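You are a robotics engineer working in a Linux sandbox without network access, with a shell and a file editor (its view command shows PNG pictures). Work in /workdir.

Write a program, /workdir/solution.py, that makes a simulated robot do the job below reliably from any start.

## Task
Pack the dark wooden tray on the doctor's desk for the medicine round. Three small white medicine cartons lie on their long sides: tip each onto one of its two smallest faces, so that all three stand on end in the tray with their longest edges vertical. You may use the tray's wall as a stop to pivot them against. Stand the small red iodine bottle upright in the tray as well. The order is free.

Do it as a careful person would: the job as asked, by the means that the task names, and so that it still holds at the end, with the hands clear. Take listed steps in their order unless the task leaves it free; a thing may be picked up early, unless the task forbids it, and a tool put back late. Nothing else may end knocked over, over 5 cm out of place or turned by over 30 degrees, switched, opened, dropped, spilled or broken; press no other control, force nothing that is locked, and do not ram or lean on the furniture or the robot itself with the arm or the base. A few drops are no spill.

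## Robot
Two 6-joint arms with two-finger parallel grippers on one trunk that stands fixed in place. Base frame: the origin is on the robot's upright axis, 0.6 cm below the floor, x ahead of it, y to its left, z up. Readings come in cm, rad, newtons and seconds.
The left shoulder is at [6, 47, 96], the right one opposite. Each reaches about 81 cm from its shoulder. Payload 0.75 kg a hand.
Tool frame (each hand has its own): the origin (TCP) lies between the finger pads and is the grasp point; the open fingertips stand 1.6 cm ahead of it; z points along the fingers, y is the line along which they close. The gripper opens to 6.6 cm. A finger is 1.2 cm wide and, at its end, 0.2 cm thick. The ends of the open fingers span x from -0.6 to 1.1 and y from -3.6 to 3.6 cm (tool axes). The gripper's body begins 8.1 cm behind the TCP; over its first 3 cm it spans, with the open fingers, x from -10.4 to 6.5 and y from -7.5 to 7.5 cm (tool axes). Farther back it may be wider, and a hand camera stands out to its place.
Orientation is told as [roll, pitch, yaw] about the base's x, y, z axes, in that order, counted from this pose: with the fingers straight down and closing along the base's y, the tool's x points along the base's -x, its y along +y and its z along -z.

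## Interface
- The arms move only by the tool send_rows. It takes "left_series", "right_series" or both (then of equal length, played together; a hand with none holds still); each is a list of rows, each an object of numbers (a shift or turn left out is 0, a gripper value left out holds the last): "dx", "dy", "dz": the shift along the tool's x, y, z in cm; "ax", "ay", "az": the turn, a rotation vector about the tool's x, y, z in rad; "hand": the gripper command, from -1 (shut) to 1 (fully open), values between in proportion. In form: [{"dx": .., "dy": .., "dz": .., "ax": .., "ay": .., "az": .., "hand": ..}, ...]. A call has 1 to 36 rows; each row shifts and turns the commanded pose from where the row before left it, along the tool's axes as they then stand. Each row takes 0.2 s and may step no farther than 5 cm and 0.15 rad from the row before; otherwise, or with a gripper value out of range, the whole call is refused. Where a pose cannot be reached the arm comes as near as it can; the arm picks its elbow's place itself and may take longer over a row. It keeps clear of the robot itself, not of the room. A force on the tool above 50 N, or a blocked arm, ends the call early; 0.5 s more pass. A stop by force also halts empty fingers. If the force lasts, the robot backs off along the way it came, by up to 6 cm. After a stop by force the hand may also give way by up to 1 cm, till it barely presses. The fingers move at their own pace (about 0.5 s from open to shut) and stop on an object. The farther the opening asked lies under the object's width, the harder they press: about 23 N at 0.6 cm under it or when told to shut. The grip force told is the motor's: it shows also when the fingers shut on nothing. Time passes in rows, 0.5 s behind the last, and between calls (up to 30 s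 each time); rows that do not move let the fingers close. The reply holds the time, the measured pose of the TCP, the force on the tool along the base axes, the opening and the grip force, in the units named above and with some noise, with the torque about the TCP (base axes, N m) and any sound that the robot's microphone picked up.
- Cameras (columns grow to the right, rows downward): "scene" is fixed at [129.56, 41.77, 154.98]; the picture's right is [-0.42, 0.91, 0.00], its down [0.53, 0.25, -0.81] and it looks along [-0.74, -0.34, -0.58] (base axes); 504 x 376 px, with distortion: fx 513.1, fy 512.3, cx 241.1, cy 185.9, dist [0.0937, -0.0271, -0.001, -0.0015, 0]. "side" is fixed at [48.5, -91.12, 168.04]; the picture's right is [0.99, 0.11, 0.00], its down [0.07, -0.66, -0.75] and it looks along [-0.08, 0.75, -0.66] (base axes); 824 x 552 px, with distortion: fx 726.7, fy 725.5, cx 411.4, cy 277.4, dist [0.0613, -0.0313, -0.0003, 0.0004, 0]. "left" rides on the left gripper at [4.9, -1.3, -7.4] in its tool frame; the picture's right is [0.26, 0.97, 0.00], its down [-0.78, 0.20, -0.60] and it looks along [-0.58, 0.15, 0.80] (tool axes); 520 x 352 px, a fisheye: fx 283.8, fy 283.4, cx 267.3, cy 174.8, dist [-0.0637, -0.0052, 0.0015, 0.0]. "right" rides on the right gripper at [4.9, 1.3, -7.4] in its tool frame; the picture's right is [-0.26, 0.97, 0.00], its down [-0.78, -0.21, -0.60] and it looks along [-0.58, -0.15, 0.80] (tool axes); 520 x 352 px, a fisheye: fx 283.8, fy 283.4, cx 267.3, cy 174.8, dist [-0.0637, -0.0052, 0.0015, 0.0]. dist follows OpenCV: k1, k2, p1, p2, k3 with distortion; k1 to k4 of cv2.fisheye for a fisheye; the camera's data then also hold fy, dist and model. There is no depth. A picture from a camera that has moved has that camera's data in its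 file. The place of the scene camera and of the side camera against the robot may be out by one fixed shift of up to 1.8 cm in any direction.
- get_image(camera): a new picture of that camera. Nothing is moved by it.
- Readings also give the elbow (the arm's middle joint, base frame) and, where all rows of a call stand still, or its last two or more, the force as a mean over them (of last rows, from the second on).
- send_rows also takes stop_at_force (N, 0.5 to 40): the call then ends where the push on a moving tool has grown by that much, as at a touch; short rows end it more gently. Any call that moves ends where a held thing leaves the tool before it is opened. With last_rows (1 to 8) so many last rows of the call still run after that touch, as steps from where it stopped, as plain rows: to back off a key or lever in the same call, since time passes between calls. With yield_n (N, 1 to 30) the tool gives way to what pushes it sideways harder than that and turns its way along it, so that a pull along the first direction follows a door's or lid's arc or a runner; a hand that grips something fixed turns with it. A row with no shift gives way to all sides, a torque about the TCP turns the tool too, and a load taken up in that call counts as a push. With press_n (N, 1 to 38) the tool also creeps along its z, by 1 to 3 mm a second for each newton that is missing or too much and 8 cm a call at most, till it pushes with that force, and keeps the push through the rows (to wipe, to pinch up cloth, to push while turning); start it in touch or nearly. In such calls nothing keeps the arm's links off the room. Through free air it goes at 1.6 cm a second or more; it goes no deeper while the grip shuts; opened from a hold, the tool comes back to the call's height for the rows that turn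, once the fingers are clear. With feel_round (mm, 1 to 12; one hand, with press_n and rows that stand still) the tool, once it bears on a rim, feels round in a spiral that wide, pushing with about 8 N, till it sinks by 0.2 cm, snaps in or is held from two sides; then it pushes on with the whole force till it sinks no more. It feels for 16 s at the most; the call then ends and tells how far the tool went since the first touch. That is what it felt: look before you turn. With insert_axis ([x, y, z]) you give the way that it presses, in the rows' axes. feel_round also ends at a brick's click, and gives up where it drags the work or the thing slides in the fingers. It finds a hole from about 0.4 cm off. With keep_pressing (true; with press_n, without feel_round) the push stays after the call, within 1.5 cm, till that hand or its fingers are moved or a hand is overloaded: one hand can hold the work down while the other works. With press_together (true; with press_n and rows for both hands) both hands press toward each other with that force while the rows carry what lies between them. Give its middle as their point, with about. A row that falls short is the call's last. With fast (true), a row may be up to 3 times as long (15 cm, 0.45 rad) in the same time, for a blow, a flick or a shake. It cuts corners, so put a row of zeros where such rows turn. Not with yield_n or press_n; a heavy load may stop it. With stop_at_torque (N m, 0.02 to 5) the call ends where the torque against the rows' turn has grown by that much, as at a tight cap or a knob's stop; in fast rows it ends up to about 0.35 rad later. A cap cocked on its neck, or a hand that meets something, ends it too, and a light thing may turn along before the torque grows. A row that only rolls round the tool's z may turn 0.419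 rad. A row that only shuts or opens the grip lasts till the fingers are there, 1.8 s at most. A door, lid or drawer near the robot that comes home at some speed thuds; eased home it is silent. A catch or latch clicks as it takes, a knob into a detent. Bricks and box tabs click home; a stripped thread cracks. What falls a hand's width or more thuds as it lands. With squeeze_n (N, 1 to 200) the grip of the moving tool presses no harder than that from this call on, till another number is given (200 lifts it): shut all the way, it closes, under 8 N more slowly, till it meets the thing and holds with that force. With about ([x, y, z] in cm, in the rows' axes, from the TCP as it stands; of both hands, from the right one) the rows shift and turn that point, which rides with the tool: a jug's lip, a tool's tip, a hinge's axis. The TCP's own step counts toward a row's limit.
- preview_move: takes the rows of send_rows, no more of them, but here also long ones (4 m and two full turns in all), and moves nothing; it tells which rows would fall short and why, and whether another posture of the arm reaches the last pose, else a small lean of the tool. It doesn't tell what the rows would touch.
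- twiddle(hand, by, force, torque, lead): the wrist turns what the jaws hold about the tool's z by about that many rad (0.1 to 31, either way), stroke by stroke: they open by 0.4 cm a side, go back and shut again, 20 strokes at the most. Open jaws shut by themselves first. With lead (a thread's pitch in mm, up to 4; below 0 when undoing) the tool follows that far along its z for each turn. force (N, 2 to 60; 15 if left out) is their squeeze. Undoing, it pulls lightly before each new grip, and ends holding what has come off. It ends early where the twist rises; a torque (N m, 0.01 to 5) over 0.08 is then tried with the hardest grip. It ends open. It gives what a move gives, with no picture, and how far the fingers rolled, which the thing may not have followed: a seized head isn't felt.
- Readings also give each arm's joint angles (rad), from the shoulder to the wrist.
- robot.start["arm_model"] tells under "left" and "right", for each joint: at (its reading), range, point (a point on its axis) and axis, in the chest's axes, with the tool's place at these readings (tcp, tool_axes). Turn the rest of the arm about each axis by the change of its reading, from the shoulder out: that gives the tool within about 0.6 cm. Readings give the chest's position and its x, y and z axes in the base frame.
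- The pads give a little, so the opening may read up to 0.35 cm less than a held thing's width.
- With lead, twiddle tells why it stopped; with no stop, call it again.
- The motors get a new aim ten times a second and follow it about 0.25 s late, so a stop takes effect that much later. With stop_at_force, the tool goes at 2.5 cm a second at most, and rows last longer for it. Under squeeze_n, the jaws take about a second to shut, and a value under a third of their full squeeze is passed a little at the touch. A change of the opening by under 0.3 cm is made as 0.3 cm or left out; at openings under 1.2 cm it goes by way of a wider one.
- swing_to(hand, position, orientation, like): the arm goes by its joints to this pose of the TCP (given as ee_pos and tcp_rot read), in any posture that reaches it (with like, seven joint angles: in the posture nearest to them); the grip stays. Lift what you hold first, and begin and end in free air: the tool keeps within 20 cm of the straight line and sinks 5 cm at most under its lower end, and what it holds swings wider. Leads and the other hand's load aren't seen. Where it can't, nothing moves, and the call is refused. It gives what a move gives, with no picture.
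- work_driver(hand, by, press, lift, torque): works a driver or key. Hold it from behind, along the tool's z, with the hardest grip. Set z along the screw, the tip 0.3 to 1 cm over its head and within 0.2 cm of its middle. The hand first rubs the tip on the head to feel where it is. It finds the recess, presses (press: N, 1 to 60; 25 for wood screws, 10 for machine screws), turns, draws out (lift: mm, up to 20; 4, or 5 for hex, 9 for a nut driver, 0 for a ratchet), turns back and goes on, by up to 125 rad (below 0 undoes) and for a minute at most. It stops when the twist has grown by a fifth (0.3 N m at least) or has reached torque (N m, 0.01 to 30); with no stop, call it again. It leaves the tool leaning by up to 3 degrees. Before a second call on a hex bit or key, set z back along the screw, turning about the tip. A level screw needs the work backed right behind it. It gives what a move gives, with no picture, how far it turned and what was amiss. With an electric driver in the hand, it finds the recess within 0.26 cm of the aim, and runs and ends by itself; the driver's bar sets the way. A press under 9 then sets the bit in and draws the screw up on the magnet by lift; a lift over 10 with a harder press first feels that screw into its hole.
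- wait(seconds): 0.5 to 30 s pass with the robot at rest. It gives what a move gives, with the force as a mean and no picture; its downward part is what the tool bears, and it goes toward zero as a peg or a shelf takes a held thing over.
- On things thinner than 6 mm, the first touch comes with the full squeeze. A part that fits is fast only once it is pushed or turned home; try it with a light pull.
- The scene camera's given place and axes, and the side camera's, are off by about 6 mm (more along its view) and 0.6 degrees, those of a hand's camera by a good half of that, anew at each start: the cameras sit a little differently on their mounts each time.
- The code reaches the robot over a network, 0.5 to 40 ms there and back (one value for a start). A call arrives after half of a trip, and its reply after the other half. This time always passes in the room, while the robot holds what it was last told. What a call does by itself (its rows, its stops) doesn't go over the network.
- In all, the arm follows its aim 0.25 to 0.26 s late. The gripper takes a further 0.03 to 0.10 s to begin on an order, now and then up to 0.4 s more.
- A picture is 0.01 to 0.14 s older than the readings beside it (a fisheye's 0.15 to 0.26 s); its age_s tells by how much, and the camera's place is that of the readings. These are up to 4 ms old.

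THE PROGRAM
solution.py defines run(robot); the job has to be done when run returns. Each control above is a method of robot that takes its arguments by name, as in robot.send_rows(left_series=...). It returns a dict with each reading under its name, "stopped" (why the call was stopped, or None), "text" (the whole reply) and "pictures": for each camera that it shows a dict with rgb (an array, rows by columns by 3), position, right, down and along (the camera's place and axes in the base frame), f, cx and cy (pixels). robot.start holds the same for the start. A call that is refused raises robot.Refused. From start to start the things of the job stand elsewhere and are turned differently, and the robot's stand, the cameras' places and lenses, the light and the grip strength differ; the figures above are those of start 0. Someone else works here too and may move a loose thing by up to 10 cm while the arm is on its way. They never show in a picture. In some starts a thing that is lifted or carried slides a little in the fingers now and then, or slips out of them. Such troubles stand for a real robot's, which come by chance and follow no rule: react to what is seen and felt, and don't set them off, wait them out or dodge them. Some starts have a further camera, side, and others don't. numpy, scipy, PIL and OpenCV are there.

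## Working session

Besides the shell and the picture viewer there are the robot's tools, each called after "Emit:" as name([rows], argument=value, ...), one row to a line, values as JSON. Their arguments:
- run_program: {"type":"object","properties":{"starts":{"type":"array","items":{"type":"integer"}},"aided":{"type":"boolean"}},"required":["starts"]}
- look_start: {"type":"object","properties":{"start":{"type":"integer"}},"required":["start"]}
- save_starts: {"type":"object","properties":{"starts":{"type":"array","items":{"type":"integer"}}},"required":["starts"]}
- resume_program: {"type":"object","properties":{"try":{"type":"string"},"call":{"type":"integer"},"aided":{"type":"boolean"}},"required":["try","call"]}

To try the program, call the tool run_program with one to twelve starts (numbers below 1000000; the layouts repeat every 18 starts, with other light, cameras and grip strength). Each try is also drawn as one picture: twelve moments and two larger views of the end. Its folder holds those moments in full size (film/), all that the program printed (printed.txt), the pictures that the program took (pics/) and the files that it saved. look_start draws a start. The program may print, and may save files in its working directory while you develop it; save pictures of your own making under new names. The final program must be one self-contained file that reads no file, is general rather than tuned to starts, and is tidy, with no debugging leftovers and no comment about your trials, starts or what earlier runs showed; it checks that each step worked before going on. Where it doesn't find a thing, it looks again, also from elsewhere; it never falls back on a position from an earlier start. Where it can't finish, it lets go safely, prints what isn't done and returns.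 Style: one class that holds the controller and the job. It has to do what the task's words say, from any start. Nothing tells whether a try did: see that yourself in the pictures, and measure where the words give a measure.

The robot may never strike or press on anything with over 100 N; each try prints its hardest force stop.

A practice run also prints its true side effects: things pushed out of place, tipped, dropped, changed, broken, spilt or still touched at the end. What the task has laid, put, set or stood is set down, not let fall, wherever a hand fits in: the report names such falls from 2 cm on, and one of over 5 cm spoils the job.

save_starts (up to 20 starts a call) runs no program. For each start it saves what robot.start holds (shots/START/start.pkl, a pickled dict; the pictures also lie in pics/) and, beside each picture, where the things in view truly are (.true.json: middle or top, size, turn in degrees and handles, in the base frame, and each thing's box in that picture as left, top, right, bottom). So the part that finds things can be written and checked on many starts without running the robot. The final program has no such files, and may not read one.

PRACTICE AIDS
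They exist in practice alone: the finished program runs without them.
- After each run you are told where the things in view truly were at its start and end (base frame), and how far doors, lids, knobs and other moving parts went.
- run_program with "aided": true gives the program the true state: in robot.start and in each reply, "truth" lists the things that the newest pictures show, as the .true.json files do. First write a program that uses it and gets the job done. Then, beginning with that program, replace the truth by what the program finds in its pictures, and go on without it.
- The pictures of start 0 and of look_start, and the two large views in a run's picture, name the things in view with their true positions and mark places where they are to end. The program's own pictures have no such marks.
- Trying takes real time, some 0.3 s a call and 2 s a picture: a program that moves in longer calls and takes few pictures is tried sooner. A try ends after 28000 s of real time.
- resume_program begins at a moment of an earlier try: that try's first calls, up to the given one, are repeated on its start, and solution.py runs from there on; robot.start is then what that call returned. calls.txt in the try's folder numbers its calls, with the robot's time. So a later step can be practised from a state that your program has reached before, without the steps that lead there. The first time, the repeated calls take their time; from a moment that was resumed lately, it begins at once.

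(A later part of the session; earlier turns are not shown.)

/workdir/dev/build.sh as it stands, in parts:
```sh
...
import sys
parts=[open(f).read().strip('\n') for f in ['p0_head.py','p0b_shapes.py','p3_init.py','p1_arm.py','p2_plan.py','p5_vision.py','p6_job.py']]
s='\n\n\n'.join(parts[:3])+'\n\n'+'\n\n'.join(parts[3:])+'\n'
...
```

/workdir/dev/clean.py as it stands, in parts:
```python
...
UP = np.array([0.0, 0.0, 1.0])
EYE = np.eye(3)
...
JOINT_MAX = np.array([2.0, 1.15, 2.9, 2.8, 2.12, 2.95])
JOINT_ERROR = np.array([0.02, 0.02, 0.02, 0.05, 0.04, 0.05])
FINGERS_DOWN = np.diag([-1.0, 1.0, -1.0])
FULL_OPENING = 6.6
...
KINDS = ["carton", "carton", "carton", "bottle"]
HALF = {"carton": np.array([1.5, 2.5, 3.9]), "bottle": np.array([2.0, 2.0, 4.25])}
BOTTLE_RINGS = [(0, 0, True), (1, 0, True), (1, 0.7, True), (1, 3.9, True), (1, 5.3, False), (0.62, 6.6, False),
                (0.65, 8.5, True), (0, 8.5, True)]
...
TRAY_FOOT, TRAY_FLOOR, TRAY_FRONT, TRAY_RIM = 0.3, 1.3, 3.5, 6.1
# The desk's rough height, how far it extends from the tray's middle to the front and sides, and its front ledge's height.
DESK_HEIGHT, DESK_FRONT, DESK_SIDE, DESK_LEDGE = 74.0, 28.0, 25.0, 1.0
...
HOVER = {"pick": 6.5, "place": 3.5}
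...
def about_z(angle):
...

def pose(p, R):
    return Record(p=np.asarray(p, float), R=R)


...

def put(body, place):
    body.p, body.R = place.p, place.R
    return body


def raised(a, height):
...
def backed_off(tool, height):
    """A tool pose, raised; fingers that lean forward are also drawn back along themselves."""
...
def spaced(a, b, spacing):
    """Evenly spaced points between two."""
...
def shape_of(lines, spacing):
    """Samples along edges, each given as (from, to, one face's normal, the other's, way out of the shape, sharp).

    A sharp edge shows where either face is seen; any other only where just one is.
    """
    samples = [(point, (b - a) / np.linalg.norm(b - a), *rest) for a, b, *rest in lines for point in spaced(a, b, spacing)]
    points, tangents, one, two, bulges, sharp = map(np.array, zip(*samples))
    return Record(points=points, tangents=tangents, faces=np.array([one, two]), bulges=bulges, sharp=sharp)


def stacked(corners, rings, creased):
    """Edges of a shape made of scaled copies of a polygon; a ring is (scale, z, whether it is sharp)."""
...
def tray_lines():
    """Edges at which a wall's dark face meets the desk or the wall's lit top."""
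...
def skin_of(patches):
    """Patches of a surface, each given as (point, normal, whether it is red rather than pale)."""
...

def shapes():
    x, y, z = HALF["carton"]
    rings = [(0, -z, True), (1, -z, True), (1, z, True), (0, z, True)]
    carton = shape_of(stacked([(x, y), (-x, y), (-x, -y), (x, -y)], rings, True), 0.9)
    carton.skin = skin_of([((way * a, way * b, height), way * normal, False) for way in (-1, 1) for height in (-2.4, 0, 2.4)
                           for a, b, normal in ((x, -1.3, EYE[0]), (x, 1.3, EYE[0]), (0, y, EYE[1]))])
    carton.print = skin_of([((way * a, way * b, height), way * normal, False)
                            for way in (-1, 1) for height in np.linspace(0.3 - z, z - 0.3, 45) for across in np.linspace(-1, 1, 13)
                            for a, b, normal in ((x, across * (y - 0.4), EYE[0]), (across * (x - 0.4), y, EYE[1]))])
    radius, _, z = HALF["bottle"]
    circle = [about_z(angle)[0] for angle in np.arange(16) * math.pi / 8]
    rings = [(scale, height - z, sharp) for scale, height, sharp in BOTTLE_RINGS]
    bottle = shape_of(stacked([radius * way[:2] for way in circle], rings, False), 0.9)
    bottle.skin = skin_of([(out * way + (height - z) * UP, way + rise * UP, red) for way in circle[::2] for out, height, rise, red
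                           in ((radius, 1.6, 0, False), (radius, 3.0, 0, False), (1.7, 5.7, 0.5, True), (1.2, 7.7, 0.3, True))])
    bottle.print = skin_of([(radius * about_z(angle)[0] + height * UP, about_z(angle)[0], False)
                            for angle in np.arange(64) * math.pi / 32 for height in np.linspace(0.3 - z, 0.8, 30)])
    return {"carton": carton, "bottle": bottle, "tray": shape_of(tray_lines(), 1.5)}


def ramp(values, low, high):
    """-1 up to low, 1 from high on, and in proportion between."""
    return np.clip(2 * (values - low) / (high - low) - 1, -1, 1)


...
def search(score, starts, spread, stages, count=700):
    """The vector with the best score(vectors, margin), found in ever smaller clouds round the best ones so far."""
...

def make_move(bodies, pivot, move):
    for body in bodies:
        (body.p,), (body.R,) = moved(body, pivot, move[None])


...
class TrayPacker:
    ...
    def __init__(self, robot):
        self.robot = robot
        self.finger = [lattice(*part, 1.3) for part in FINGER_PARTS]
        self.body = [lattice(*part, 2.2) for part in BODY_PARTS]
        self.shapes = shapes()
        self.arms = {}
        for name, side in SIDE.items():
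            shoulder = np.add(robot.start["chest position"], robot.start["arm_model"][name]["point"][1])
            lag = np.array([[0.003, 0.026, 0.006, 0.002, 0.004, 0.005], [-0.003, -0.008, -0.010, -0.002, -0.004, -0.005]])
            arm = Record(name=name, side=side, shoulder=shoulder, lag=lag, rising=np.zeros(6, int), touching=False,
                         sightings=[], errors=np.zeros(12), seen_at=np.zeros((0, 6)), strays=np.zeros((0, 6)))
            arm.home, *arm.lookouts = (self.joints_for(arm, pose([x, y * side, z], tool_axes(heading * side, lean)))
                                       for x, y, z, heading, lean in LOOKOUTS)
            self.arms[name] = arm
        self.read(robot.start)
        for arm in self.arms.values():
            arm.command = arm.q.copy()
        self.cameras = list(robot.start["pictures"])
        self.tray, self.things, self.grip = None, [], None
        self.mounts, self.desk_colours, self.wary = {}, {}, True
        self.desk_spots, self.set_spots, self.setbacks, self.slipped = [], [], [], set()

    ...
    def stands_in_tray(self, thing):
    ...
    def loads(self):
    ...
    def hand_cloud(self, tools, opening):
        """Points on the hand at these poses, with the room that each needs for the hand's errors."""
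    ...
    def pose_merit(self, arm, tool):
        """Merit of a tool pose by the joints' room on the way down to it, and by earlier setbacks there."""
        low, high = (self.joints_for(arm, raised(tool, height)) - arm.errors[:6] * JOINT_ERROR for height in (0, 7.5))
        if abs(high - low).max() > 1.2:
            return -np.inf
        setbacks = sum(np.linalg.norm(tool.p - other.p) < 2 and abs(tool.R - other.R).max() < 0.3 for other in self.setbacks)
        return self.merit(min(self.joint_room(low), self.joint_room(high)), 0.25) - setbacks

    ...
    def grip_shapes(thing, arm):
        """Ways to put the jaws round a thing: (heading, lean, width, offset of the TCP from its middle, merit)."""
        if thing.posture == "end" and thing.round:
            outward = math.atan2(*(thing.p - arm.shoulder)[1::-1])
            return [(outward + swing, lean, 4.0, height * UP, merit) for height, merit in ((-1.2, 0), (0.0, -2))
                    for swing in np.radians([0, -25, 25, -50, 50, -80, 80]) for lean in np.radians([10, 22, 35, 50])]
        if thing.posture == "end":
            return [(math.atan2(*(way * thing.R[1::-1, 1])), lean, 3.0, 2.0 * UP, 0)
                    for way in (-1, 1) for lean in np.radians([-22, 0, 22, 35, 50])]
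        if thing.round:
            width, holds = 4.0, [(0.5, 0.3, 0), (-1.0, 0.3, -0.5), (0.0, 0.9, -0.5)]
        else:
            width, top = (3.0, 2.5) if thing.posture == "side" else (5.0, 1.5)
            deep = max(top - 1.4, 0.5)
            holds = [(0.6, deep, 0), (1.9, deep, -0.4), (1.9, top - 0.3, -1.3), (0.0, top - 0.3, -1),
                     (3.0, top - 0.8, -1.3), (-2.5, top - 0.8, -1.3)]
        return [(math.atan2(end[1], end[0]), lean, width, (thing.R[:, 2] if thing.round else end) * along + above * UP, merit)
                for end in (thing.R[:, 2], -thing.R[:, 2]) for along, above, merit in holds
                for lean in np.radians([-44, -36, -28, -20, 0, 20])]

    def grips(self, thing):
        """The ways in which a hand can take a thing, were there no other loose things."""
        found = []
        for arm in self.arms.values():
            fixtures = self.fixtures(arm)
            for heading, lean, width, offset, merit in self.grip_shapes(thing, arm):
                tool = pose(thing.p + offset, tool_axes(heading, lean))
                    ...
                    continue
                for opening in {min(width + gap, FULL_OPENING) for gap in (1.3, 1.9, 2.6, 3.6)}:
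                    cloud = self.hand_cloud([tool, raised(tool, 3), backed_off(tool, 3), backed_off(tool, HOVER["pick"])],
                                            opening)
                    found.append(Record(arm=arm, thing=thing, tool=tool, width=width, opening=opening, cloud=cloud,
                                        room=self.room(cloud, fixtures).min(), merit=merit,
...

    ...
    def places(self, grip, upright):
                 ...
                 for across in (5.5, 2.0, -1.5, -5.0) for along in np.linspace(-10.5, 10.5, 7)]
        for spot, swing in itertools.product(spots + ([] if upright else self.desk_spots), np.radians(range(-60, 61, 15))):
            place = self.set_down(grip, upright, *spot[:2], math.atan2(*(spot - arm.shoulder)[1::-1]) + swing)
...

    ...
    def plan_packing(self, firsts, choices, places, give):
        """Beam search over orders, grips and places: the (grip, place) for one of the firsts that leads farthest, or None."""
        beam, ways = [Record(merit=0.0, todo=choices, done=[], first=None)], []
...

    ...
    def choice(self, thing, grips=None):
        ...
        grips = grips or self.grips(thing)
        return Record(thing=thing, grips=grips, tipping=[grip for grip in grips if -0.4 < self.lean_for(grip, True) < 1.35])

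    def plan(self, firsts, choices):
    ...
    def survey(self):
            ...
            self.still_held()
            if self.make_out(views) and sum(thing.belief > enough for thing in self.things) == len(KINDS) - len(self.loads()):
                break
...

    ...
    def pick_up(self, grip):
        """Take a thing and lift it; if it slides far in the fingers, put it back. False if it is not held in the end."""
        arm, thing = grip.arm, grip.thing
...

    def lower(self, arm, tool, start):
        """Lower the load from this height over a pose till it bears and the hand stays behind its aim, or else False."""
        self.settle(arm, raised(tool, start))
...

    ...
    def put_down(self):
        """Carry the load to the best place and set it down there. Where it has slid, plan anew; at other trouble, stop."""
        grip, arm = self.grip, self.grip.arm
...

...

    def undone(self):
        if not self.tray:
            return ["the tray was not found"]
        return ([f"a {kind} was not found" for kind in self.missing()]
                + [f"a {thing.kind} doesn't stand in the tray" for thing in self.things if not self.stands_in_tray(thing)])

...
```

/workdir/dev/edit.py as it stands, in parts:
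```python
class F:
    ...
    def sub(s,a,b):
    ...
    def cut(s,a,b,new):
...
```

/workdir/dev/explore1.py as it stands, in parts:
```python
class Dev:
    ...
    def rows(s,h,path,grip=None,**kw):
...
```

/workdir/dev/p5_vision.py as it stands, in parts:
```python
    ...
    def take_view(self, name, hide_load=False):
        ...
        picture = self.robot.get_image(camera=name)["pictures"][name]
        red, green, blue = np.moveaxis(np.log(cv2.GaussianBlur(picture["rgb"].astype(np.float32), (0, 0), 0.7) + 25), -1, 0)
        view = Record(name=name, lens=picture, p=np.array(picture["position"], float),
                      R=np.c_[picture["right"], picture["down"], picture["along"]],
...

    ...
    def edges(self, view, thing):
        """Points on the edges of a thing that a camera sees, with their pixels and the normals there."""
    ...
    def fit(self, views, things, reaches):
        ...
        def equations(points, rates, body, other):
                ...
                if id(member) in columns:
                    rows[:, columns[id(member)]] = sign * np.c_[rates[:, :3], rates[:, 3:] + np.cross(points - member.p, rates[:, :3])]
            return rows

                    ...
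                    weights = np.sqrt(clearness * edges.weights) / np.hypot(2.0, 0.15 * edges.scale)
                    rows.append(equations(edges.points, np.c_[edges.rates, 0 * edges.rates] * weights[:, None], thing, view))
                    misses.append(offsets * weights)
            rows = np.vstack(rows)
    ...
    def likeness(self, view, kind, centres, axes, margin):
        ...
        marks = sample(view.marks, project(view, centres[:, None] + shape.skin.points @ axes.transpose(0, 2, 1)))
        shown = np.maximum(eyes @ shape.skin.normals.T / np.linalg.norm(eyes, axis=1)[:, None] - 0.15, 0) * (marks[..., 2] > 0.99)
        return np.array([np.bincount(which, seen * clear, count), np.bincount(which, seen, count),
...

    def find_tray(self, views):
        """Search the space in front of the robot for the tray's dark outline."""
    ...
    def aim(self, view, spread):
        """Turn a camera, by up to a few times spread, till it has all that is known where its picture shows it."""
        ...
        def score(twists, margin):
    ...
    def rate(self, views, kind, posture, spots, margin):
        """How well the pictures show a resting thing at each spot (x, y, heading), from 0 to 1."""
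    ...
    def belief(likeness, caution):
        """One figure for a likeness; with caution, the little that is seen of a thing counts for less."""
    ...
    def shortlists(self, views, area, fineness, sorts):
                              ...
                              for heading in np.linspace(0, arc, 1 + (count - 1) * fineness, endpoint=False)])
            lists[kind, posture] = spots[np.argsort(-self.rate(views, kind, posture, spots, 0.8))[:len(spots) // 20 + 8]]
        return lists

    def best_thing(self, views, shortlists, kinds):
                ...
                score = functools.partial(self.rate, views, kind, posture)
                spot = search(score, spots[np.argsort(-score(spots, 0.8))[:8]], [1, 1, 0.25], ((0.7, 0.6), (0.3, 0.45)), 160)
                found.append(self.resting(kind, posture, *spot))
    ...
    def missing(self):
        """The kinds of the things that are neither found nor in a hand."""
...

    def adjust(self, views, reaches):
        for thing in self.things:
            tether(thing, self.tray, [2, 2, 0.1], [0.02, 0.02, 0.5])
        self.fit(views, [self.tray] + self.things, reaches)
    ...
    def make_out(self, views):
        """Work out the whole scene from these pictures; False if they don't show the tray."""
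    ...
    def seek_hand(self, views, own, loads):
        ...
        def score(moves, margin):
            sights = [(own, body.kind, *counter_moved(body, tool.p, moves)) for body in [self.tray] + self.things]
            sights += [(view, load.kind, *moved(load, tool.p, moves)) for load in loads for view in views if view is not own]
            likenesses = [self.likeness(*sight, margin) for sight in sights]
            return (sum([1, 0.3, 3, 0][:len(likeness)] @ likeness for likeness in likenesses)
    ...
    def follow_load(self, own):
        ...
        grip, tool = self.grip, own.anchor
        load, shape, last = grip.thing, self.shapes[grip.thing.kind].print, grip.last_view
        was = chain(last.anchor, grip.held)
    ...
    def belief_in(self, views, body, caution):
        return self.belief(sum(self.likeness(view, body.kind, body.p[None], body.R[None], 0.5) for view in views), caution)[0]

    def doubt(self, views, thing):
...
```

```bash
cd /workdir/dev; python - <<'E'
from edit import F
with F('p0_head.py') as f:
    f.sub("# The desk's rough height, how far it extends from the tray's middle to the front and sides, and its front ledge's height.","# The desk: its rough height, its extent from the tray's middle to the front and sides, and its front ledge's height.")
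    f.sub('''BOTTLE_RINGS =''','''# The bottle's outline, from its foot up: (share of its radius, height, whether the edge is sharp).
BOTTLE_RINGS =''')
    f.sub('''def put(body, place):
''','''def put(body, place):
    """Give a body the position and axes of a pose."""
''')
    f.sub('''def pose(p, R):
''','''def pose(p, R):
    """A position p with axes R, as columns. Things, solids and cameras have these two fields as well."""
''')
with F('p0b_shapes.py') as f:
    f.sub("*rest) for a, b, *rest in lines for point in spaced(a, b, spacing)]","*rest)\n               for a, b, *rest in lines for point in spaced(a, b, spacing)]")
    f.cut("def shapes():","def ramp(",'''def carton_shape():
    """A carton's edges, with a few pale patches (skin) and a fine grid over its printed faces (label)."""
    x, y, z = HALF["carton"]
    rings = [(0, -z, True), (1, -z, True), (1, z, True), (0, z, True)]
    shape = shape_of(stacked([(x, y), (-x, y), (-x, -y), (x, -y)], rings, True), 0.9)
    shape.skin = skin_of([((way * a, way * b, height), way * normal, False)
                          for way in (-1, 1) for height in (-2.4, 0, 2.4)
                          for a, b, normal in ((x, -1.3, EYE[0]), (x, 1.3, EYE[0]), (0, y, EYE[1]))])
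    shape.label = skin_of([((way * a, way * b, height), way * normal, False) for way in (-1, 1)
                           for height in np.linspace(0.3 - z, z - 0.3, 45) for across in np.linspace(-1, 1, 13)
                           for a, b, normal in ((x, across * (y - 0.4), EYE[0]), (across * (x - 0.4), y, EYE[1]))])
    return shape


def bottle_shape():
    """The bottle's edges, with a few pale and red patches (skin) and a fine grid over its label."""
    radius, _, z = HALF["bottle"]
    circle = [about_z(angle)[0] for angle in np.arange(64) * math.pi / 32]
    rings = [(scale, height - z, sharp) for scale, height, sharp in BOTTLE_RINGS]
    bands = ((radius, 1.6, 0, False), (radius, 3.0, 0, False), (1.7, 5.7, 0.5, True), (1.2, 7.7, 0.3, True))
    shape = shape_of(stacked([radius * way[:2] for way in circle[::4]], rings, False), 0.9)
    shape.skin = skin_of([(out * way + (height - z) * UP, way + rise * UP, red)
                          for way in circle[::8] for out, height, rise, red in bands])
    shape.label = skin_of([(radius * way + height * UP, way, False)
                           for way in circle for height in np.linspace(0.3 - z, 0.8, 30)])
    return shape


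''')
    f.sub('''def make_move(bodies, pivot, move):
''','''def make_move(bodies, pivot, move):
    """Carry out one such move."""
''')
with F('p3_init.py') as f:
    f.sub("self.shapes = shapes()",'self.shapes = {"carton": carton_shape(), "bottle": bottle_shape(), "tray": shape_of(tray_lines(), 1.5)}')
    f.cut("            lag = np.array(","            arm.home,",'''            arm = Record(name=name, side=side, shoulder=shoulder,
                         lag=JOINT_LAG.copy(), rising=np.zeros(6, int), touching=False,
                         sightings=[], errors=np.zeros(12), seen_at=np.zeros((0, 6)), strays=np.zeros((0, 6)))
''')
with F('p0_head.py') as f:
    f.sub('''JOINT_ERROR = np.array([0.02, 0.02, 0.02, 0.05, 0.04, 0.05])
''','''# The usual error of each joint's reading, and a first guess at how far it rests off its aim after falling or rising.
JOINT_ERROR = np.array([0.02, 0.02, 0.02, 0.05, 0.04, 0.05])
JOINT_LAG = np.array([[0.003, 0.026, 0.006, 0.002, 0.004, 0.005], [-0.003, -0.008, -0.010, -0.002, -0.004, -0.005]])
''')
with F('p2_plan.py') as f:
    f.sub("< 0.3 for other in self.setbacks)","< 0.3\n                       for other in self.setbacks)")
    f.sub("lean, width, (thing.R[:, 2] if thing.round else end)","lean, width,\n                 (thing.R[:, 2] if thing.round else end)")
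    f.sub('''                    cloud = self.hand_cloud([tool, raised(tool, 3), backed_off(tool, 3), backed_off(tool, HOVER["pick"])],
                                            opening)
''','''                    cloud = self.hand_cloud(way_in, opening)
''').sub('''                for opening in {min(''','''                way_in = [tool, raised(tool, 3), backed_off(tool, 3), backed_off(tool, HOVER["pick"])]
                for opening in {min(''')
    f.sub('''        for spot, swing in itertools.product(spots + ([] if upright else self.desk_spots), np''','''        spots += [] if upright else self.desk_spots
        for spot, swing in itertools.product(spots, np''')
    f.sub("Beam search over orders, grips and places: the (grip, place) for one of the firsts that leads farthest, or None.","Beam search over orders, grips and places: the (grip, place) for a first that leads farthest, or None.")
    f.sub("grips=grips, tipping=","grips=grips,\n                      tipping=")
with F('p5_vision.py') as f:
    f.sub('''        red, green, blue = np.moveaxis(np.log(cv2.GaussianBlur(picture["rgb"].astype(np.float32), (0, 0), 0.7) + 25), -1, 0)
''','''        smooth = cv2.GaussianBlur(picture["rgb"].astype(np.float32), (0, 0), 0.7)
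        red, green, blue = np.moveaxis(np.log(smooth + 25), -1, 0)
''')
    f.sub('''                    rows[:, columns[id(member)]] = sign * np.c_[rates[:, :3], rates[:, 3:] + np.cross(points - member.p, rates[:, :3])]
''','''                    by_turn = rates[:, 3:] + np.cross(points - member.p, rates[:, :3])
                    rows[:, columns[id(member)]] = sign * np.c_[rates[:, :3], by_turn]
''')
    f.sub('''                    rows.append(equations(edges.points, np.c_[edges.rates, 0 * edges.rates] * weights[:, None], thing, view))
''','''                    rates = np.c_[edges.rates, 0 * edges.rates] * weights[:, None]
                    rows.append(equations(edges.points, rates, thing, view))
''')
    f.cut("        shown = np.maximum(eyes @ shape.skin","    def find_tray",'''        slant = eyes @ shape.skin.normals.T / np.linalg.norm(eyes, axis=1)[:, None]
        shown = np.maximum(slant - 0.15, 0) * (marks[..., 2] > 0.99)
        fitting = np.where(shape.skin.red, marks[..., 1], marks[..., 0])
        return np.array([np.bincount(which, seen * clear, count), np.bincount(which, seen, count),
                         (shown * fitting).sum(axis=1), shown.sum(axis=1)])

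''')
    f.sub('''            lists[kind, posture] = spots[np.argsort(-self.rate(views, kind, posture, spots, 0.8))[:len(spots) // 20 + 8]]
''','''            order = np.argsort(-self.rate(views, kind, posture, spots, 0.8))
            lists[kind, posture] = spots[order[:len(spots) // 20 + 8]]
''')
    f.sub('''                spot = search(score, spots[np.argsort(-score(spots, 0.8))[:8]], [1''','''                starts = spots[np.argsort(-score(spots, 0.8))[:8]]
                spot = search(score, starts, [1''')
    f.sub("moves)) for load in loads for view","moves))\n                       for load in loads for view")
    f.sub('''        return self.belief(sum(self.likeness(view, body.kind, body.p[None], body.R[None], 0.5) for view in views), caution)[0]
''','''        """How well the pictures show a body where it is believed to be."""
        likeness = sum(self.likeness(view, body.kind, body.p[None], body.R[None], 0.5) for view in views)
        return self.belief(likeness, caution)[0]
''')
    f.sub(".print, grip.last_view",".label, grip.last_view")
    f.sub('''    def adjust(self, views, reaches):
''','''    def adjust(self, views, reaches):
        """Fit the tray and all resting things to the pictures."""
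''')
with F('p6_job.py') as f:
    f.sub("if self.make_out(views) and sum(thing.belief > enough for thing in self.things) == len(KINDS) - len(self.loads()):","if self.make_out(views) and not self.missing() and all(thing.belief > enough for thing in self.things):")
    f.sub("Take a thing and lift it; if it slides far in the fingers, put it back. False if it is not held in the end.","Take a thing and lift it; if it slides far in the fingers, put it back. True if it is held in the end.")
    f.sub("Lower the load from this height over a pose till it bears and the hand stays behind its aim, or else False.","Lower the load from this height over a pose. True once it bears, so that the hand stays behind its aim.")
    f.sub("Carry the load to the best place and set it down there. Where it has slid, plan anew; at other trouble, stop.","Carry the load to the best place and set it down. Where it has slid, plan anew; at other trouble, stop.")
    f.sub('''        return ([f"a {kind} was not found" for kind in self.missing()]
                + [f"a {thing.kind} doesn't stand in the tray" for thing in self.things if not self.stands_in_tray(thing)])''','''        left = [thing.kind for thing in self.things if not self.stands_in_tray(thing)]
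        return ([f"a {kind} was not found" for kind in self.missing()]
                + [f"a {kind} doesn't stand in the tray" for kind in left])''')
    f.sub('''    def undone(self):
''','''    def undone(self):
        """What the last survey shows to be left of the job."""
''')
E
./build.sh tap.py; awk 'length>120{print FILENAME": "FNR": "length}' clean.py; cat /tmp/bash_jobs.1000/9a1ffc03fec2/std*
```

```text
1449 ../solution.py
clean.py: 1005: 123
```

```bash
cat /tmp/bash_jobs.1000/9a1ffc03fec2/stdout; cat /tmp/bash_jobs.1000/9a1ffc03fec2/stderr | tail; cd /workdir/dev; cat build.sh; wc -l clean.py; awk 'length>120{print FILENAME": "FNR": "$0}' p*.py
```

```text
81
[[21.0, 0.0, 0.72, 0.46, 0.16], [25.0, 4.0, 0.48, 0.49, 0.18], [25.0, 0.0, 0.44, 0.51, 0.2], [43.0, 2.0, 0.43, 0.52, 0.2], [5.0, 0.0, 0.41, 0.52, 0.16], [48.0, 1.0, 0.38, 0.49, 0.25], [43.0, 0.0, 0.37, 0.43, 0.17], [45.0, 0.0, 0.36, 0.47, 0.18]]
[[55.0, 1.0, 0.26, 0.34, 0.23], [55.0, 18.0, 0.3, 0.35, 0.22], [55.0, 9.0, 0.29, 0.36, 0.19], [55.0, 4.0, 0.29, 0.37, 0.22], [22.0, 3.0, 0.2, 0.37, 0.16], [49.0, 4.0, 0.09, 0.38, 0.16], [55.0, 2.0, 0.26, 0.38, 0.22], [22.0, 1.0, 0.18, 0.38, 0.16]]
[[55.0, 19.0, 0.23, 0.39, 0.26], [52.0, 1.0, 0.3, 0.51, 0.25], [48.0, 1.0, 0.38, 0.49, 0.25], [50.0, 1.0, 0.31, 0.5, 0.24], [55.0, 12.0, 0.22, 0.39, 0.24], [46.0, 1.0, 0.21, 0.5, 0.23], [29.0, 0.0, 0.19, 0.5, 0.23], [52.0, 3.0, 0.3, 0.53, 0.23]]

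real	13m1.088s
user	23m55.002s
sys	1m23.821s
#!/bin/bash
cd /workdir/dev
python - "$@" <<'PY'
import sys
parts=[open(f).read().strip('\n') for f in ['p0_head.py','p0b_shapes.py','p3_init.py','p1_arm.py','p2_plan.py','p5_vision.py','p6_job.py']]
s='\n\n\n'.join(parts[:3])+'\n\n'+'\n\n'.join(parts[3:])+'\n'
open('clean.py','w').write(s)
open('../solution.py','w').write(s+''.join(open(f).read() for f in sys.argv[1:]))
PY
python -m py_compile ../solution.py && rm -rf ../__pycache__ && wc -l ../solution.py
1377 clean.py
p5_vision.py: 179:             total += np.log(gaussian_filter(np.exp(20 * self.belief(likeness, 1.2)).reshape(len(headings), len(steps), -1),
```

```bash
cd /workdir/dev; sed -n 1,460p clean.py
```

```text
"""Stand three medicine cartons on end, and the iodine bottle upright, in the wooden tray.

A carton is gripped across its thickness with the hand leaning one way, turned by a
right angle in the air and set down with the hand leaning the other way. Things and
cameras are located by fitting shape models to the edges in the pictures.
Lengths are in cm and angles in rad.
"""
import functools
import itertools
import math
from types import SimpleNamespace as Record

import cv2
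import numpy as np
from scipy.ndimage import gaussian_filter
from scipy.spatial.transform import Rotation

UP = np.array([0.0, 0.0, 1.0])
EYE = np.eye(3)
BASE = Record(p=np.zeros(3), R=EYE)
BALL = np.array([way for way in itertools.product((-1, 0, 1), repeat=3) if any(way)], float)
BALL /= np.linalg.norm(BALL, axis=1, keepdims=True)

# The robot. Joints: waist, shoulder, elbow, forearm roll, wrist pitch, wrist roll.
SIDE = {"left": -1.0, "right": 1.0}
UPPER_ARM, ELBOW_OFFSET, FOREARM, HAND = math.hypot(30, 6), math.atan2(6, 30), 30.0, 19.98
JOINT_MIN = np.array([-1.0, -1.5, 0.42, -2.8, 0.28, -2.95])
JOINT_MAX = np.array([2.0, 1.15, 2.9, 2.8, 2.12, 2.95])
# The usual error of each joint's reading, and a first guess at how far it rests off its aim after falling or rising.
JOINT_ERROR = np.array([0.02, 0.02, 0.02, 0.05, 0.04, 0.05])
JOINT_LAG = np.array([[0.003, 0.026, 0.006, 0.002, 0.004, 0.005], [-0.003, -0.008, -0.010, -0.002, -0.004, -0.005]])
FINGERS_DOWN = np.diag([-1.0, 1.0, -1.0])
FULL_OPENING = 6.6
# Poses (x, y, z, heading, lean) from which the right hand overlooks the desk; the first is its home.
LOOKOUTS = [(22, -32, 109, 1.25, 0.45), (40, -26, 114, 1.6, 0.1), (22, -10, 114, 0.55, 0.3),
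            (46, -18, 110, 2.0, 0.0), (32, -14, 112, 0.6, 0.0)]
DECK = (np.array([-5.0, 0.0, 80.5]), np.array([21.0, 62.0, 3.0]))
# Parts of the hand in tool axes, each given by two cross-sections (x from, to, y from, to, z).
# A finger's y counts from its pad.
FINGER_PARTS = [((-0.6, 1.1, 0.0, 0.3, 1.6), (-3.1, 3.2, 0.6, 2.8, -5.3)),
                ((-3.1, 3.2, 0.6, 2.8, -5.3), (-2.2, 2.2, 0.6, 2.8, -7.7))]
BODY_PARTS = [((-2.3, 2.0, -7.6, 7.6, -7.7), (-3.0, 3.0, -7.6, 7.6, -10.4)),
              ((-3.7, 3.0, -3.0, 3.0, -10.4), (-3.7, 3.5, -3.5, 3.5, -22.0)),
              ((-10.5, -10.1, -2.5, 2.5, -9.9), (-11.3, -3.5, -2.5, 2.5, -12.1)),
              ((-11.3, -3.5, -2.5, 2.5, -12.1), (-7.5, -3.5, -2.5, 2.5, -14.2)),
              ((4.3, 5.9, -2.4, 2.4, -7.4), (2.0, 6.5, -2.4, 2.4, -8.8))]

# The things, as half sizes; their own z is the axis that has to end vertical.
KINDS = ["carton", "carton", "carton", "bottle"]
HALF = {"carton": np.array([1.5, 2.5, 3.9]), "bottle": np.array([2.0, 2.0, 4.25])}
# The bottle's outline, from its foot up: (share of its radius, height, whether the edge is sharp).
BOTTLE_RINGS = [(0, 0, True), (1, 0, True), (1, 0.7, True), (1, 3.9, True), (1, 5.3, False), (0.62, 6.6, False),
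                (0.65, 8.5, True), (0, 8.5, True)]
POSTURE = {"end": EYE,
           "side": np.array([[0.0, 0.0, 1.0], [1.0, 0.0, 0.0], [0.0, 1.0, 0.0]]),
           "flat": np.array([[0.0, 0.0, 1.0], [0.0, -1.0, 0.0], [1.0, 0.0, 0.0]])}
# What to search the pictures for: each kind and posture at so many headings over this arc.
SEARCHES = {("carton", "side"): (6, math.pi), ("carton", "end"): (4, math.pi), ("carton", "flat"): (4, math.pi),
            ("bottle", "end"): (1, 0.0), ("bottle", "side"): (12, 2 * math.pi)}
# The tray's x runs from its low front wall to its back wall; z counts from the desk.
TRAY_X, TRAY_Y, TRAY_WALL = 11.5, 16.0, 1.2
TRAY_FOOT, TRAY_FLOOR, TRAY_FRONT, TRAY_RIM = 0.3, 1.3, 3.5, 6.1
# The desk: its rough height, its extent from the tray's middle to the front and sides, and its front ledge's height.
DESK_HEIGHT, DESK_FRONT, DESK_SIDE, DESK_LEDGE = 74.0, 28.0, 25.0, 1.0
# The belief from which on a thing counts as found, as needing no further look, and the tray as being in its place.
FOUND, PLAIN, IN_PLACE = 0.24, 0.32, 0.26
# The doubt from which on the thing to be gripped, or any other, counts as moved.
TARGET_MOVED, OTHER_MOVED = 0.09, 0.3

SQUEEZE = {"carton": 8.0, "bottle": 14.0}
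# The opening under which the fingers hold nothing, and the TCP's height over a bottle's middle when they hold its cap.
EMPTY, CAP_HOLD = 1.0, 4.0
HOVER = {"pick": 6.5, "place": 3.5}
MOST_ROUNDS = 20


def turn(vector):
    """Rotation matrix of a rotation vector."""
    return cv2.Rodrigues(np.asarray(vector, float))[0]


def turn_between(start, end):
    """Rotation vector, in the base frame, that takes one set of axes to another."""
    return Rotation.from_matrix(end @ start.T).as_rotvec()


def about_z(angle):
    c, s = math.cos(angle), math.sin(angle)
    return np.array([[c, -s, 0.0], [s, c, 0.0], [0.0, 0.0, 1.0]])


def about_y(angle):
    c, s = math.cos(angle), math.sin(angle)
    return np.array([[c, 0.0, s], [0.0, 1.0, 0.0], [-s, 0.0, c]])


def tool_axes(heading, lean):
    """Tool axes with level jaws; the fingers point down and, by lean, towards heading."""
    return about_z(heading) @ about_y(-lean) @ FINGERS_DOWN


def pose(p, R):
    """A position p with axes R, as columns. Things, solids and cameras have these two fields as well."""
    return Record(p=np.asarray(p, float), R=R)


def chain(a, b):
    """Pose b, given in the frame of a, in the frame that a is given in."""
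    return pose(a.p + a.R @ b.p, a.R @ b.R)


def inverse(a):
    return pose(-a.R.T @ a.p, a.R.T)


def put(body, place):
    """Give a body the position and axes of a pose."""
    body.p, body.R = place.p, place.R
    return body


def raised(a, height):
    return pose(a.p + height * UP, a.R)


def backed_off(tool, height):
    """A tool pose, raised; fingers that lean forward are also drawn back along themselves."""
    back = tool.R[:, 2] / tool.R[2, 2] if tool.R[2, 0] < 0 else UP
    return pose(tool.p + height * back, tool.R)


def squared(held, thing):
    """A thing's pose in the tool's frame, once the closing pads have centred it and turned it square."""
    if thing.round:
        axis = held.R[:, 2]
        wanted = axis * [1, 0, 1]
    else:
        axis = held.R[:, np.argmax(abs(held.R[1]))]
        wanted = axis * [0, 1, 0]
    return pose(held.p * [1, 0, 1], turn(np.cross(axis, wanted) / np.linalg.norm(wanted)) @ held.R)


def square(reach, spacing):
    """A level grid of points round the origin."""
    steps = np.arange(-reach, reach + spacing / 2, spacing)
    return np.array(list(itertools.product(steps, steps, [0])))


def block(frame, low, high):
    """Box between two corners of a frame."""
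    low, high = np.asarray(low, float), np.asarray(high, float)
    return Record(p=frame.p + frame.R @ (low + high) / 2, R=frame.R, half=abs(high - low) / 2, round=False)


def lattice(near, far, spacing):
    """Points all over the surface of a part that is given by two cross-sections."""
    near, far = np.array(near), np.array(far)
    extent = [max(near[1] - near[0], far[1] - far[0]), max(near[3] - near[2], far[3] - far[2]), abs(far[4] - near[4])]
    steps = np.stack(np.meshgrid(*[np.linspace(0, 1, int(e / spacing) + 2) for e in extent]), -1).reshape(-1, 3)
    a, b, c = steps[(steps % 1 == 0).any(axis=1)].T
    x0, x1, y0, y1, z = (near + c[:, None] * (far - near)).T
    return np.c_[x0 + a * (x1 - x0), y0 + b * (y1 - y0), z]


def distance(points, solid):
    """Distance of points from a box or a cylinder, negative inside it."""
    x, y, z = np.abs(solid.R.T @ (points.reshape(-1, 3) - solid.p).T)
    if solid.round:
        x, y = np.hypot(x, y), 0 * y
    x, y, z = x - solid.half[0], y - solid.half[1], z - solid.half[2]
    outside = np.sqrt(np.maximum(x, 0) ** 2 + np.maximum(y, 0) ** 2 + np.maximum(z, 0) ** 2)
    return (outside + np.minimum(np.maximum(np.maximum(x, y), z), 0)).reshape(points.shape[:-1])


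def spaced(a, b, spacing):
    """Evenly spaced points between two."""
    count = max(round(np.linalg.norm(b - a) / spacing), 1)
    return a + (np.arange(count)[:, None] + 0.5) / count * (b - a)


def shape_of(lines, spacing):
    """Samples along edges, each given as (from, to, one face's normal, the other's, way out of the shape, sharp).

    A sharp edge shows where either face is seen; any other only where just one is.
    """
    samples = [(point, (b - a) / np.linalg.norm(b - a), *rest)
               for a, b, *rest in lines for point in spaced(a, b, spacing)]
    points, tangents, one, two, bulges, sharp = map(np.array, zip(*samples))
    return Record(points=points, tangents=tangents, faces=np.array([one, two]), bulges=bulges, sharp=sharp)


def stacked(corners, rings, creased):
    """Edges of a shape made of scaled copies of a polygon; a ring is (scale, z, whether it is sharp)."""
    grid = np.array([[(x * scale, y * scale, z) for x, y in corners] for scale, z, _ in rings])
    after = np.roll(grid, -1, axis=1)
    normals = np.cross(after[1:] - grid[:-1], grid[1:] - after[:-1])
    normals /= np.linalg.norm(normals, axis=2, keepdims=True)
    for i, j in itertools.product(range(1, len(rings) - 1), range(len(corners))):
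        face, below, beside = normals[i, j], normals[i - 1, j], normals[i, j - 1]
        yield grid[i, j], after[i, j], face, below, face + below, rings[i][2]
        if i < len(rings) - 2:
            yield grid[i, j], grid[i + 1, j], face, beside, (face + beside) / (1 + face @ beside), creased


def tray_lines():
    """Edges at which a wall's dark face meets the desk or the wall's lit top."""
    for out, along, rim in ((-EYE[0], TRAY_Y * EYE[1], TRAY_FRONT), (EYE[0], TRAY_Y * EYE[1], TRAY_RIM),
                            (-EYE[1], TRAY_X * EYE[0], TRAY_RIM), (EYE[1], TRAY_X * EYE[0], TRAY_RIM)):
        foot, inner = out * [TRAY_X - 0.1, TRAY_Y, 0], 0.9 * along
        top = foot + (rim - 0.15) * UP
        yield top - inner, top + inner, out, 0 * UP, UP - out, False
        yield top - 1.1 * out - inner, top - 1.1 * out + inner, -out, 0 * UP, UP + out, False
        if out[0] < 1:
            yield foot + TRAY_FOOT * UP - along, foot + TRAY_FOOT * UP + along, out, -UP, out - UP, False


def skin_of(patches):
    """Patches of a surface, each given as (point, normal, whether it is red rather than pale)."""
    points, normals, red = map(np.array, zip(*patches))
    return Record(points=points, normals=normals, red=red)


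def carton_shape():
    """A carton's edges, with a few pale patches (skin) and a fine grid over its printed faces (label)."""
    x, y, z = HALF["carton"]
    rings = [(0, -z, True), (1, -z, True), (1, z, True), (0, z, True)]
    shape = shape_of(stacked([(x, y), (-x, y), (-x, -y), (x, -y)], rings, True), 0.9)
    shape.skin = skin_of([((way * a, way * b, height), way * normal, False)
                          for way in (-1, 1) for height in (-2.4, 0, 2.4)
                          for a, b, normal in ((x, -1.3, EYE[0]), (x, 1.3, EYE[0]), (0, y, EYE[1]))])
    shape.label = skin_of([((way * a, way * b, height), way * normal, False) for way in (-1, 1)
                           for height in np.linspace(0.3 - z, z - 0.3, 45) for across in np.linspace(-1, 1, 13)
                           for a, b, normal in ((x, across * (y - 0.4), EYE[0]), (across * (x - 0.4), y, EYE[1]))])
    return shape


def bottle_shape():
    """The bottle's edges, with a few pale and red patches (skin) and a fine grid over its label."""
    radius, _, z = HALF["bottle"]
    circle = [about_z(angle)[0] for angle in np.arange(64) * math.pi / 32]
    rings = [(scale, height - z, sharp) for scale, height, sharp in BOTTLE_RINGS]
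    bands = ((radius, 1.6, 0, False), (radius, 3.0, 0, False), (1.7, 5.7, 0.5, True), (1.2, 7.7, 0.3, True))
    shape = shape_of(stacked([radius * way[:2] for way in circle[::4]], rings, False), 0.9)
    shape.skin = skin_of([(out * way + (height - z) * UP, way + rise * UP, red)
                          for way in circle[::8] for out, height, rise, red in bands])
    shape.label = skin_of([(radius * way + height * UP, way, False)
                           for way in circle for height in np.linspace(0.3 - z, 0.8, 30)])
    return shape


def ramp(values, low, high):
    """-1 up to low, 1 from high on, and in proportion between."""
    return np.clip(2 * (values - low) / (high - low) - 1, -1, 1)


def project(view, points):
    """Pixels at which a camera sees points."""
    x, y, z = np.moveaxis((points - view.p) @ view.R, -1, 0)
    lens, k = view.lens, view.lens["dist"]
    if lens["model"] == "fisheye":
        radius = np.hypot(x, y) + 1e-6
        angle = np.arctan2(radius, z)
        s = np.minimum(angle, 1.3) ** 2
        scale = angle * (1 + s * (k[0] + s * (k[1] + s * (k[2] + s * k[3])))) / radius
        x, y = x * scale, y * scale
    else:
        x, y = x / np.maximum(z, 1), y / np.maximum(z, 1)
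        s = np.minimum(x * x + y * y, 1)
        scale = 1 + s * (k[0] + s * (k[1] + s * k[4]))
        x, y = (x * scale + 2 * k[2] * x * y + k[3] * (s + 2 * x * x),
                y * scale + 2 * k[3] * x * y + k[2] * (s + 2 * y * y))
    return np.stack([lens["f"] * x + lens["cx"], lens["fy"] * y + lens["cy"]], -1)


def sample(image, pixels):
    """Values of an image at pixel places; zero outside it."""
    flat = pixels.reshape(-1, 2).astype(np.float32)
    padded = np.resize(flat, (len(flat) // 512 + 1, 512, 2))
    values = cv2.remap(image, padded, None, cv2.INTER_LINEAR).reshape(-1, *image.shape[2:])
    return values[:len(flat)].reshape(pixels.shape[:-1] + image.shape[2:])


def pattern(view, blur):
    """The details of about this size in a picture, all brought to much the same contrast."""
    light = view.colour[..., 0]
    detail = cv2.GaussianBlur(light, (0, 0), blur) - cv2.GaussianBlur(light, (0, 0), 2 * blur)
    return detail / np.sqrt(cv2.GaussianBlur(detail ** 2, (0, 0), 2 * blur) + 0.02 ** 2)


def search(score, starts, spread, stages, count=700):
    """The vector with the best score(vectors, margin), found in ever smaller clouds round the best ones so far."""
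    draws, best = np.random.default_rng(0).normal(size=(count, len(spread))) * spread, np.atleast_2d(starts)
    for size, margin in stages:
        tries = np.vstack([best, np.resize(best, draws.shape) + size * draws])
        best = tries[np.argsort(-score(tries, margin))[:count // 80 + 2]]
    return best[0]


def moved(body, pivot, moves):
    """Places and axes of a body after each of many moves (shift, turn about a pivot)."""
    turns = Rotation.from_rotvec(moves[:, 3:]).as_matrix()
    return pivot + moves[:, :3] + turns @ (body.p - pivot), turns @ body.R


def counter_moved(body, pivot, moves):
    """Places and axes at which a body appears to a camera that makes those moves."""
    turns = Rotation.from_rotvec(-moves[:, 3:]).as_matrix()
    return pivot + np.einsum("nij,nj->ni", turns, body.p - pivot - moves[:, :3]), turns @ body.R


def make_move(bodies, pivot, move):
    """Carry out one such move."""
    for body in bodies:
        (body.p,), (body.R,) = moved(body, pivot, move[None])


def tether(body, anchor, shift, twist):
    """Declare how far, along and about an anchor's axes, a body may truly be from where it is now."""
    body.anchor, body.expected = anchor, chain(inverse(anchor), body)
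    body.slack = np.r_[np.broadcast_to(shift, 3), np.broadcast_to(twist, 3)]
    return body


class TrayPacker:
    """Controller for the two arms, and the job."""

    def __init__(self, robot):
        self.robot = robot
        self.finger = [lattice(*part, 1.3) for part in FINGER_PARTS]
        self.body = [lattice(*part, 2.2) for part in BODY_PARTS]
        self.shapes = {"carton": carton_shape(), "bottle": bottle_shape(), "tray": shape_of(tray_lines(), 1.5)}
        self.arms = {}
        for name, side in SIDE.items():
            shoulder = np.add(robot.start["chest position"], robot.start["arm_model"][name]["point"][1])
            arm = Record(name=name, side=side, shoulder=shoulder,
                         lag=JOINT_LAG.copy(), rising=np.zeros(6, int), touching=False,
                         sightings=[], errors=np.zeros(12), seen_at=np.zeros((0, 6)), strays=np.zeros((0, 6)))
            arm.home, *arm.lookouts = (self.joints_for(arm, pose([x, y * side, z], tool_axes(heading * side, lean)))
                                       for x, y, z, heading, lean in LOOKOUTS)
            self.arms[name] = arm
        self.read(robot.start)
        for arm in self.arms.values():
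            arm.command = arm.q.copy()
        self.cameras = list(robot.start["pictures"])
        self.tray, self.things, self.grip = None, [], None
        self.mounts, self.desk_colours, self.wary = {}, {}, True
        self.desk_spots, self.set_spots, self.setbacks, self.slipped = [], [], [], set()

    def other(self, arm):
        return self.arms["left" if arm.name == "right" else "right"]

    # ------------------------------------------------------------------ kinematics

    def forward(self, arm, q):
        """Tool pose at the given joint angles, with each joint's place and axis."""
        waist = about_z(arm.side * q[0])
        elbow = arm.shoulder + (waist @ about_y(q[1] + ELBOW_OFFSET))[:, 2] * UPPER_ARM
        forearm = waist @ about_y(q[1] + q[2])
        wrist = elbow + forearm[:, 2] * FOREARM
        rolled = forearm @ about_z(arm.side * q[3])
        axes = rolled @ about_y(q[4]) @ about_z(arm.side * q[5])
        return Record(p=wrist + axes[:, 2] * HAND, R=axes, elbow=elbow, wrist=wrist,
                      pivots=(arm.shoulder, arm.shoulder, elbow, wrist, wrist, wrist),
                      hinges=(arm.side * UP, waist[:, 1], waist[:, 1], arm.side * forearm[:, 2], rolled[:, 1],
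                              arm.side * axes[:, 2]))

    def reach_wrist(self, arm, wrist):
        """Waist, shoulder and elbow angles that bring the wrist as near as can be to a point."""
        x, y, z = wrist - arm.shoulder
        cosine = (x * x + y * y + z * z - UPPER_ARM ** 2 - FOREARM ** 2) / (2 * UPPER_ARM * FOREARM)
        bend = math.acos(min(max(cosine, -1.0), 0.98))
        slope = math.atan2(math.hypot(x, y), z) - math.atan2(FOREARM * math.sin(bend),
                                                             UPPER_ARM + FOREARM * math.cos(bend))
        return [arm.side * math.atan2(y, x), slope - ELBOW_OFFSET, bend + ELBOW_OFFSET]

    def joints_for(self, arm, tool):
        """Joint angles for a tool pose; they may lie outside the working range."""
        q = self.reach_wrist(arm, tool.p - tool.R[:, 2] * HAND)
        rest = (about_z(arm.side * q[0]) @ about_y(q[1] + q[2])).T @ tool.R
        return np.array(q + [arm.side * math.atan2(rest[1, 2], rest[0, 2]), math.acos(min(rest[2, 2], 1.0)),
                             arm.side * math.atan2(rest[2, 1], -rest[2, 0])])

    @staticmethod
    def joint_room(q):
        """How far joint angles are from the nearest end of their working range."""
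        return min((q - JOINT_MIN).min(), (JOINT_MAX - q).min())

    def straight(self, arm, start, goal):
        """Joint path along which the tool goes in a straight line from joints start to a pose."""
        begin = self.forward(arm, start)
        shift, twist = goal.p - begin.p, turn_between(begin.R, goal.R)
        path = [self.joints_for(arm, pose(begin.p + t * shift, turn(t * twist) @ begin.R))
                for t in np.linspace(0, 1, 9)[1:]]
        return np.unwrap([start] + path, axis=0)

    def sweep(self, arm, start, goal):
        """Joint path on which the wrist joints turn evenly and the tool keeps near the straight line."""
        begin, end = self.forward(arm, start), self.forward(arm, goal)
        path = []
        for t in np.linspace(0, 1, 21):
            q = start + t * (goal - start)
            for _ in range(4):
                now = self.forward(arm, q)
                q[:3] = self.reach_wrist(arm, now.wrist + 0.6 * (begin.p + t * (end.p - begin.p) - now.p))
            path.append(q)

    def error_terms(self, arm, q):
        """How far each unknown error of an arm, at its usual size, shifts and turns the tool."""
        tool = self.forward(arm, q)
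        by_joint = np.c_[np.cross(tool.hinges, tool.p - tool.pivots), tool.hinges].T
        return np.c_[by_joint * JOINT_ERROR, 0.6 * np.eye(6, 3), 0.3 * np.eye(6, 3) @ tool.R]

    def note_sighting(self, arm, q, tool):
        """Learn, by regression on all such sightings, from where the tool was seen at these joint readings."""
        read, stray = self.forward(arm, q), np.repeat([0.35, 0.015], 3) ** 2
        arm.sightings.append((q, self.error_terms(arm, q), np.r_[tool.p - read.p, turn_between(read.R, tool.R)]))
        joints, terms, misses = map(np.array, zip(*arm.sightings))
        terms = np.vstack(terms)
        alike = np.exp(-((joints - joints[:, None]) ** 2).sum(axis=2)) + 0.15 * np.eye(len(joints))
        weights = np.linalg.solve(terms @ terms.T + np.kron(alike, np.diag(stray)), misses.ravel())
        arm.errors, arm.seen_at, arm.strays = terms.T @ weights, joints, weights.reshape(-1, 6) * stray

    def error_at(self, arm, q):
        """The shift and turn from where the joints read the tool to where it truly is."""
        return self.error_terms(arm, q) @ arm.errors + np.exp(-((arm.seen_at - q) ** 2).sum(axis=1)) @ arm.strays

    def tool_of(self, arm, q=None):
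        """Where the tool truly is, now or at the given joint readings."""
        q = arm.q if q is None else q
        tool, error = self.forward(arm, q), self.error_at(arm, q)
        return pose(tool.p + error[:3], turn(error[3:]) @ tool.R)

    def as_read(self, arm, tool):
        """The pose that the joints will read when the tool is truly at this one."""
        read = tool
        for _ in range(3):
            error = self.error_at(arm, self.joints_for(arm, read))
            read = pose(tool.p - error[:3], turn(-error[3:]) @ tool.R)
        return read

    # ------------------------------------------------------------------ motion

    def read(self, reply):
        for arm in self.arms.values():
            arm.q = np.delete(np.array(reply[arm.name + "_joint angles"], float), 2)
            arm.opening = reply[arm.name + "_opening"]

    def send(self, arm, rows, **options):
        """Play rows; False if the robot refused them, ended them early or didn't get there."""
        done = True
        for first in range(0, len(rows), 36):
            try:
                reply = self.robot.send_rows(**{arm.name + "_series": rows[first:first + 36]}, **options)
                self.read(reply)
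                done = not reply["stopped"]
            except self.robot.Refused:
                done = False
            if not done:
                break
```

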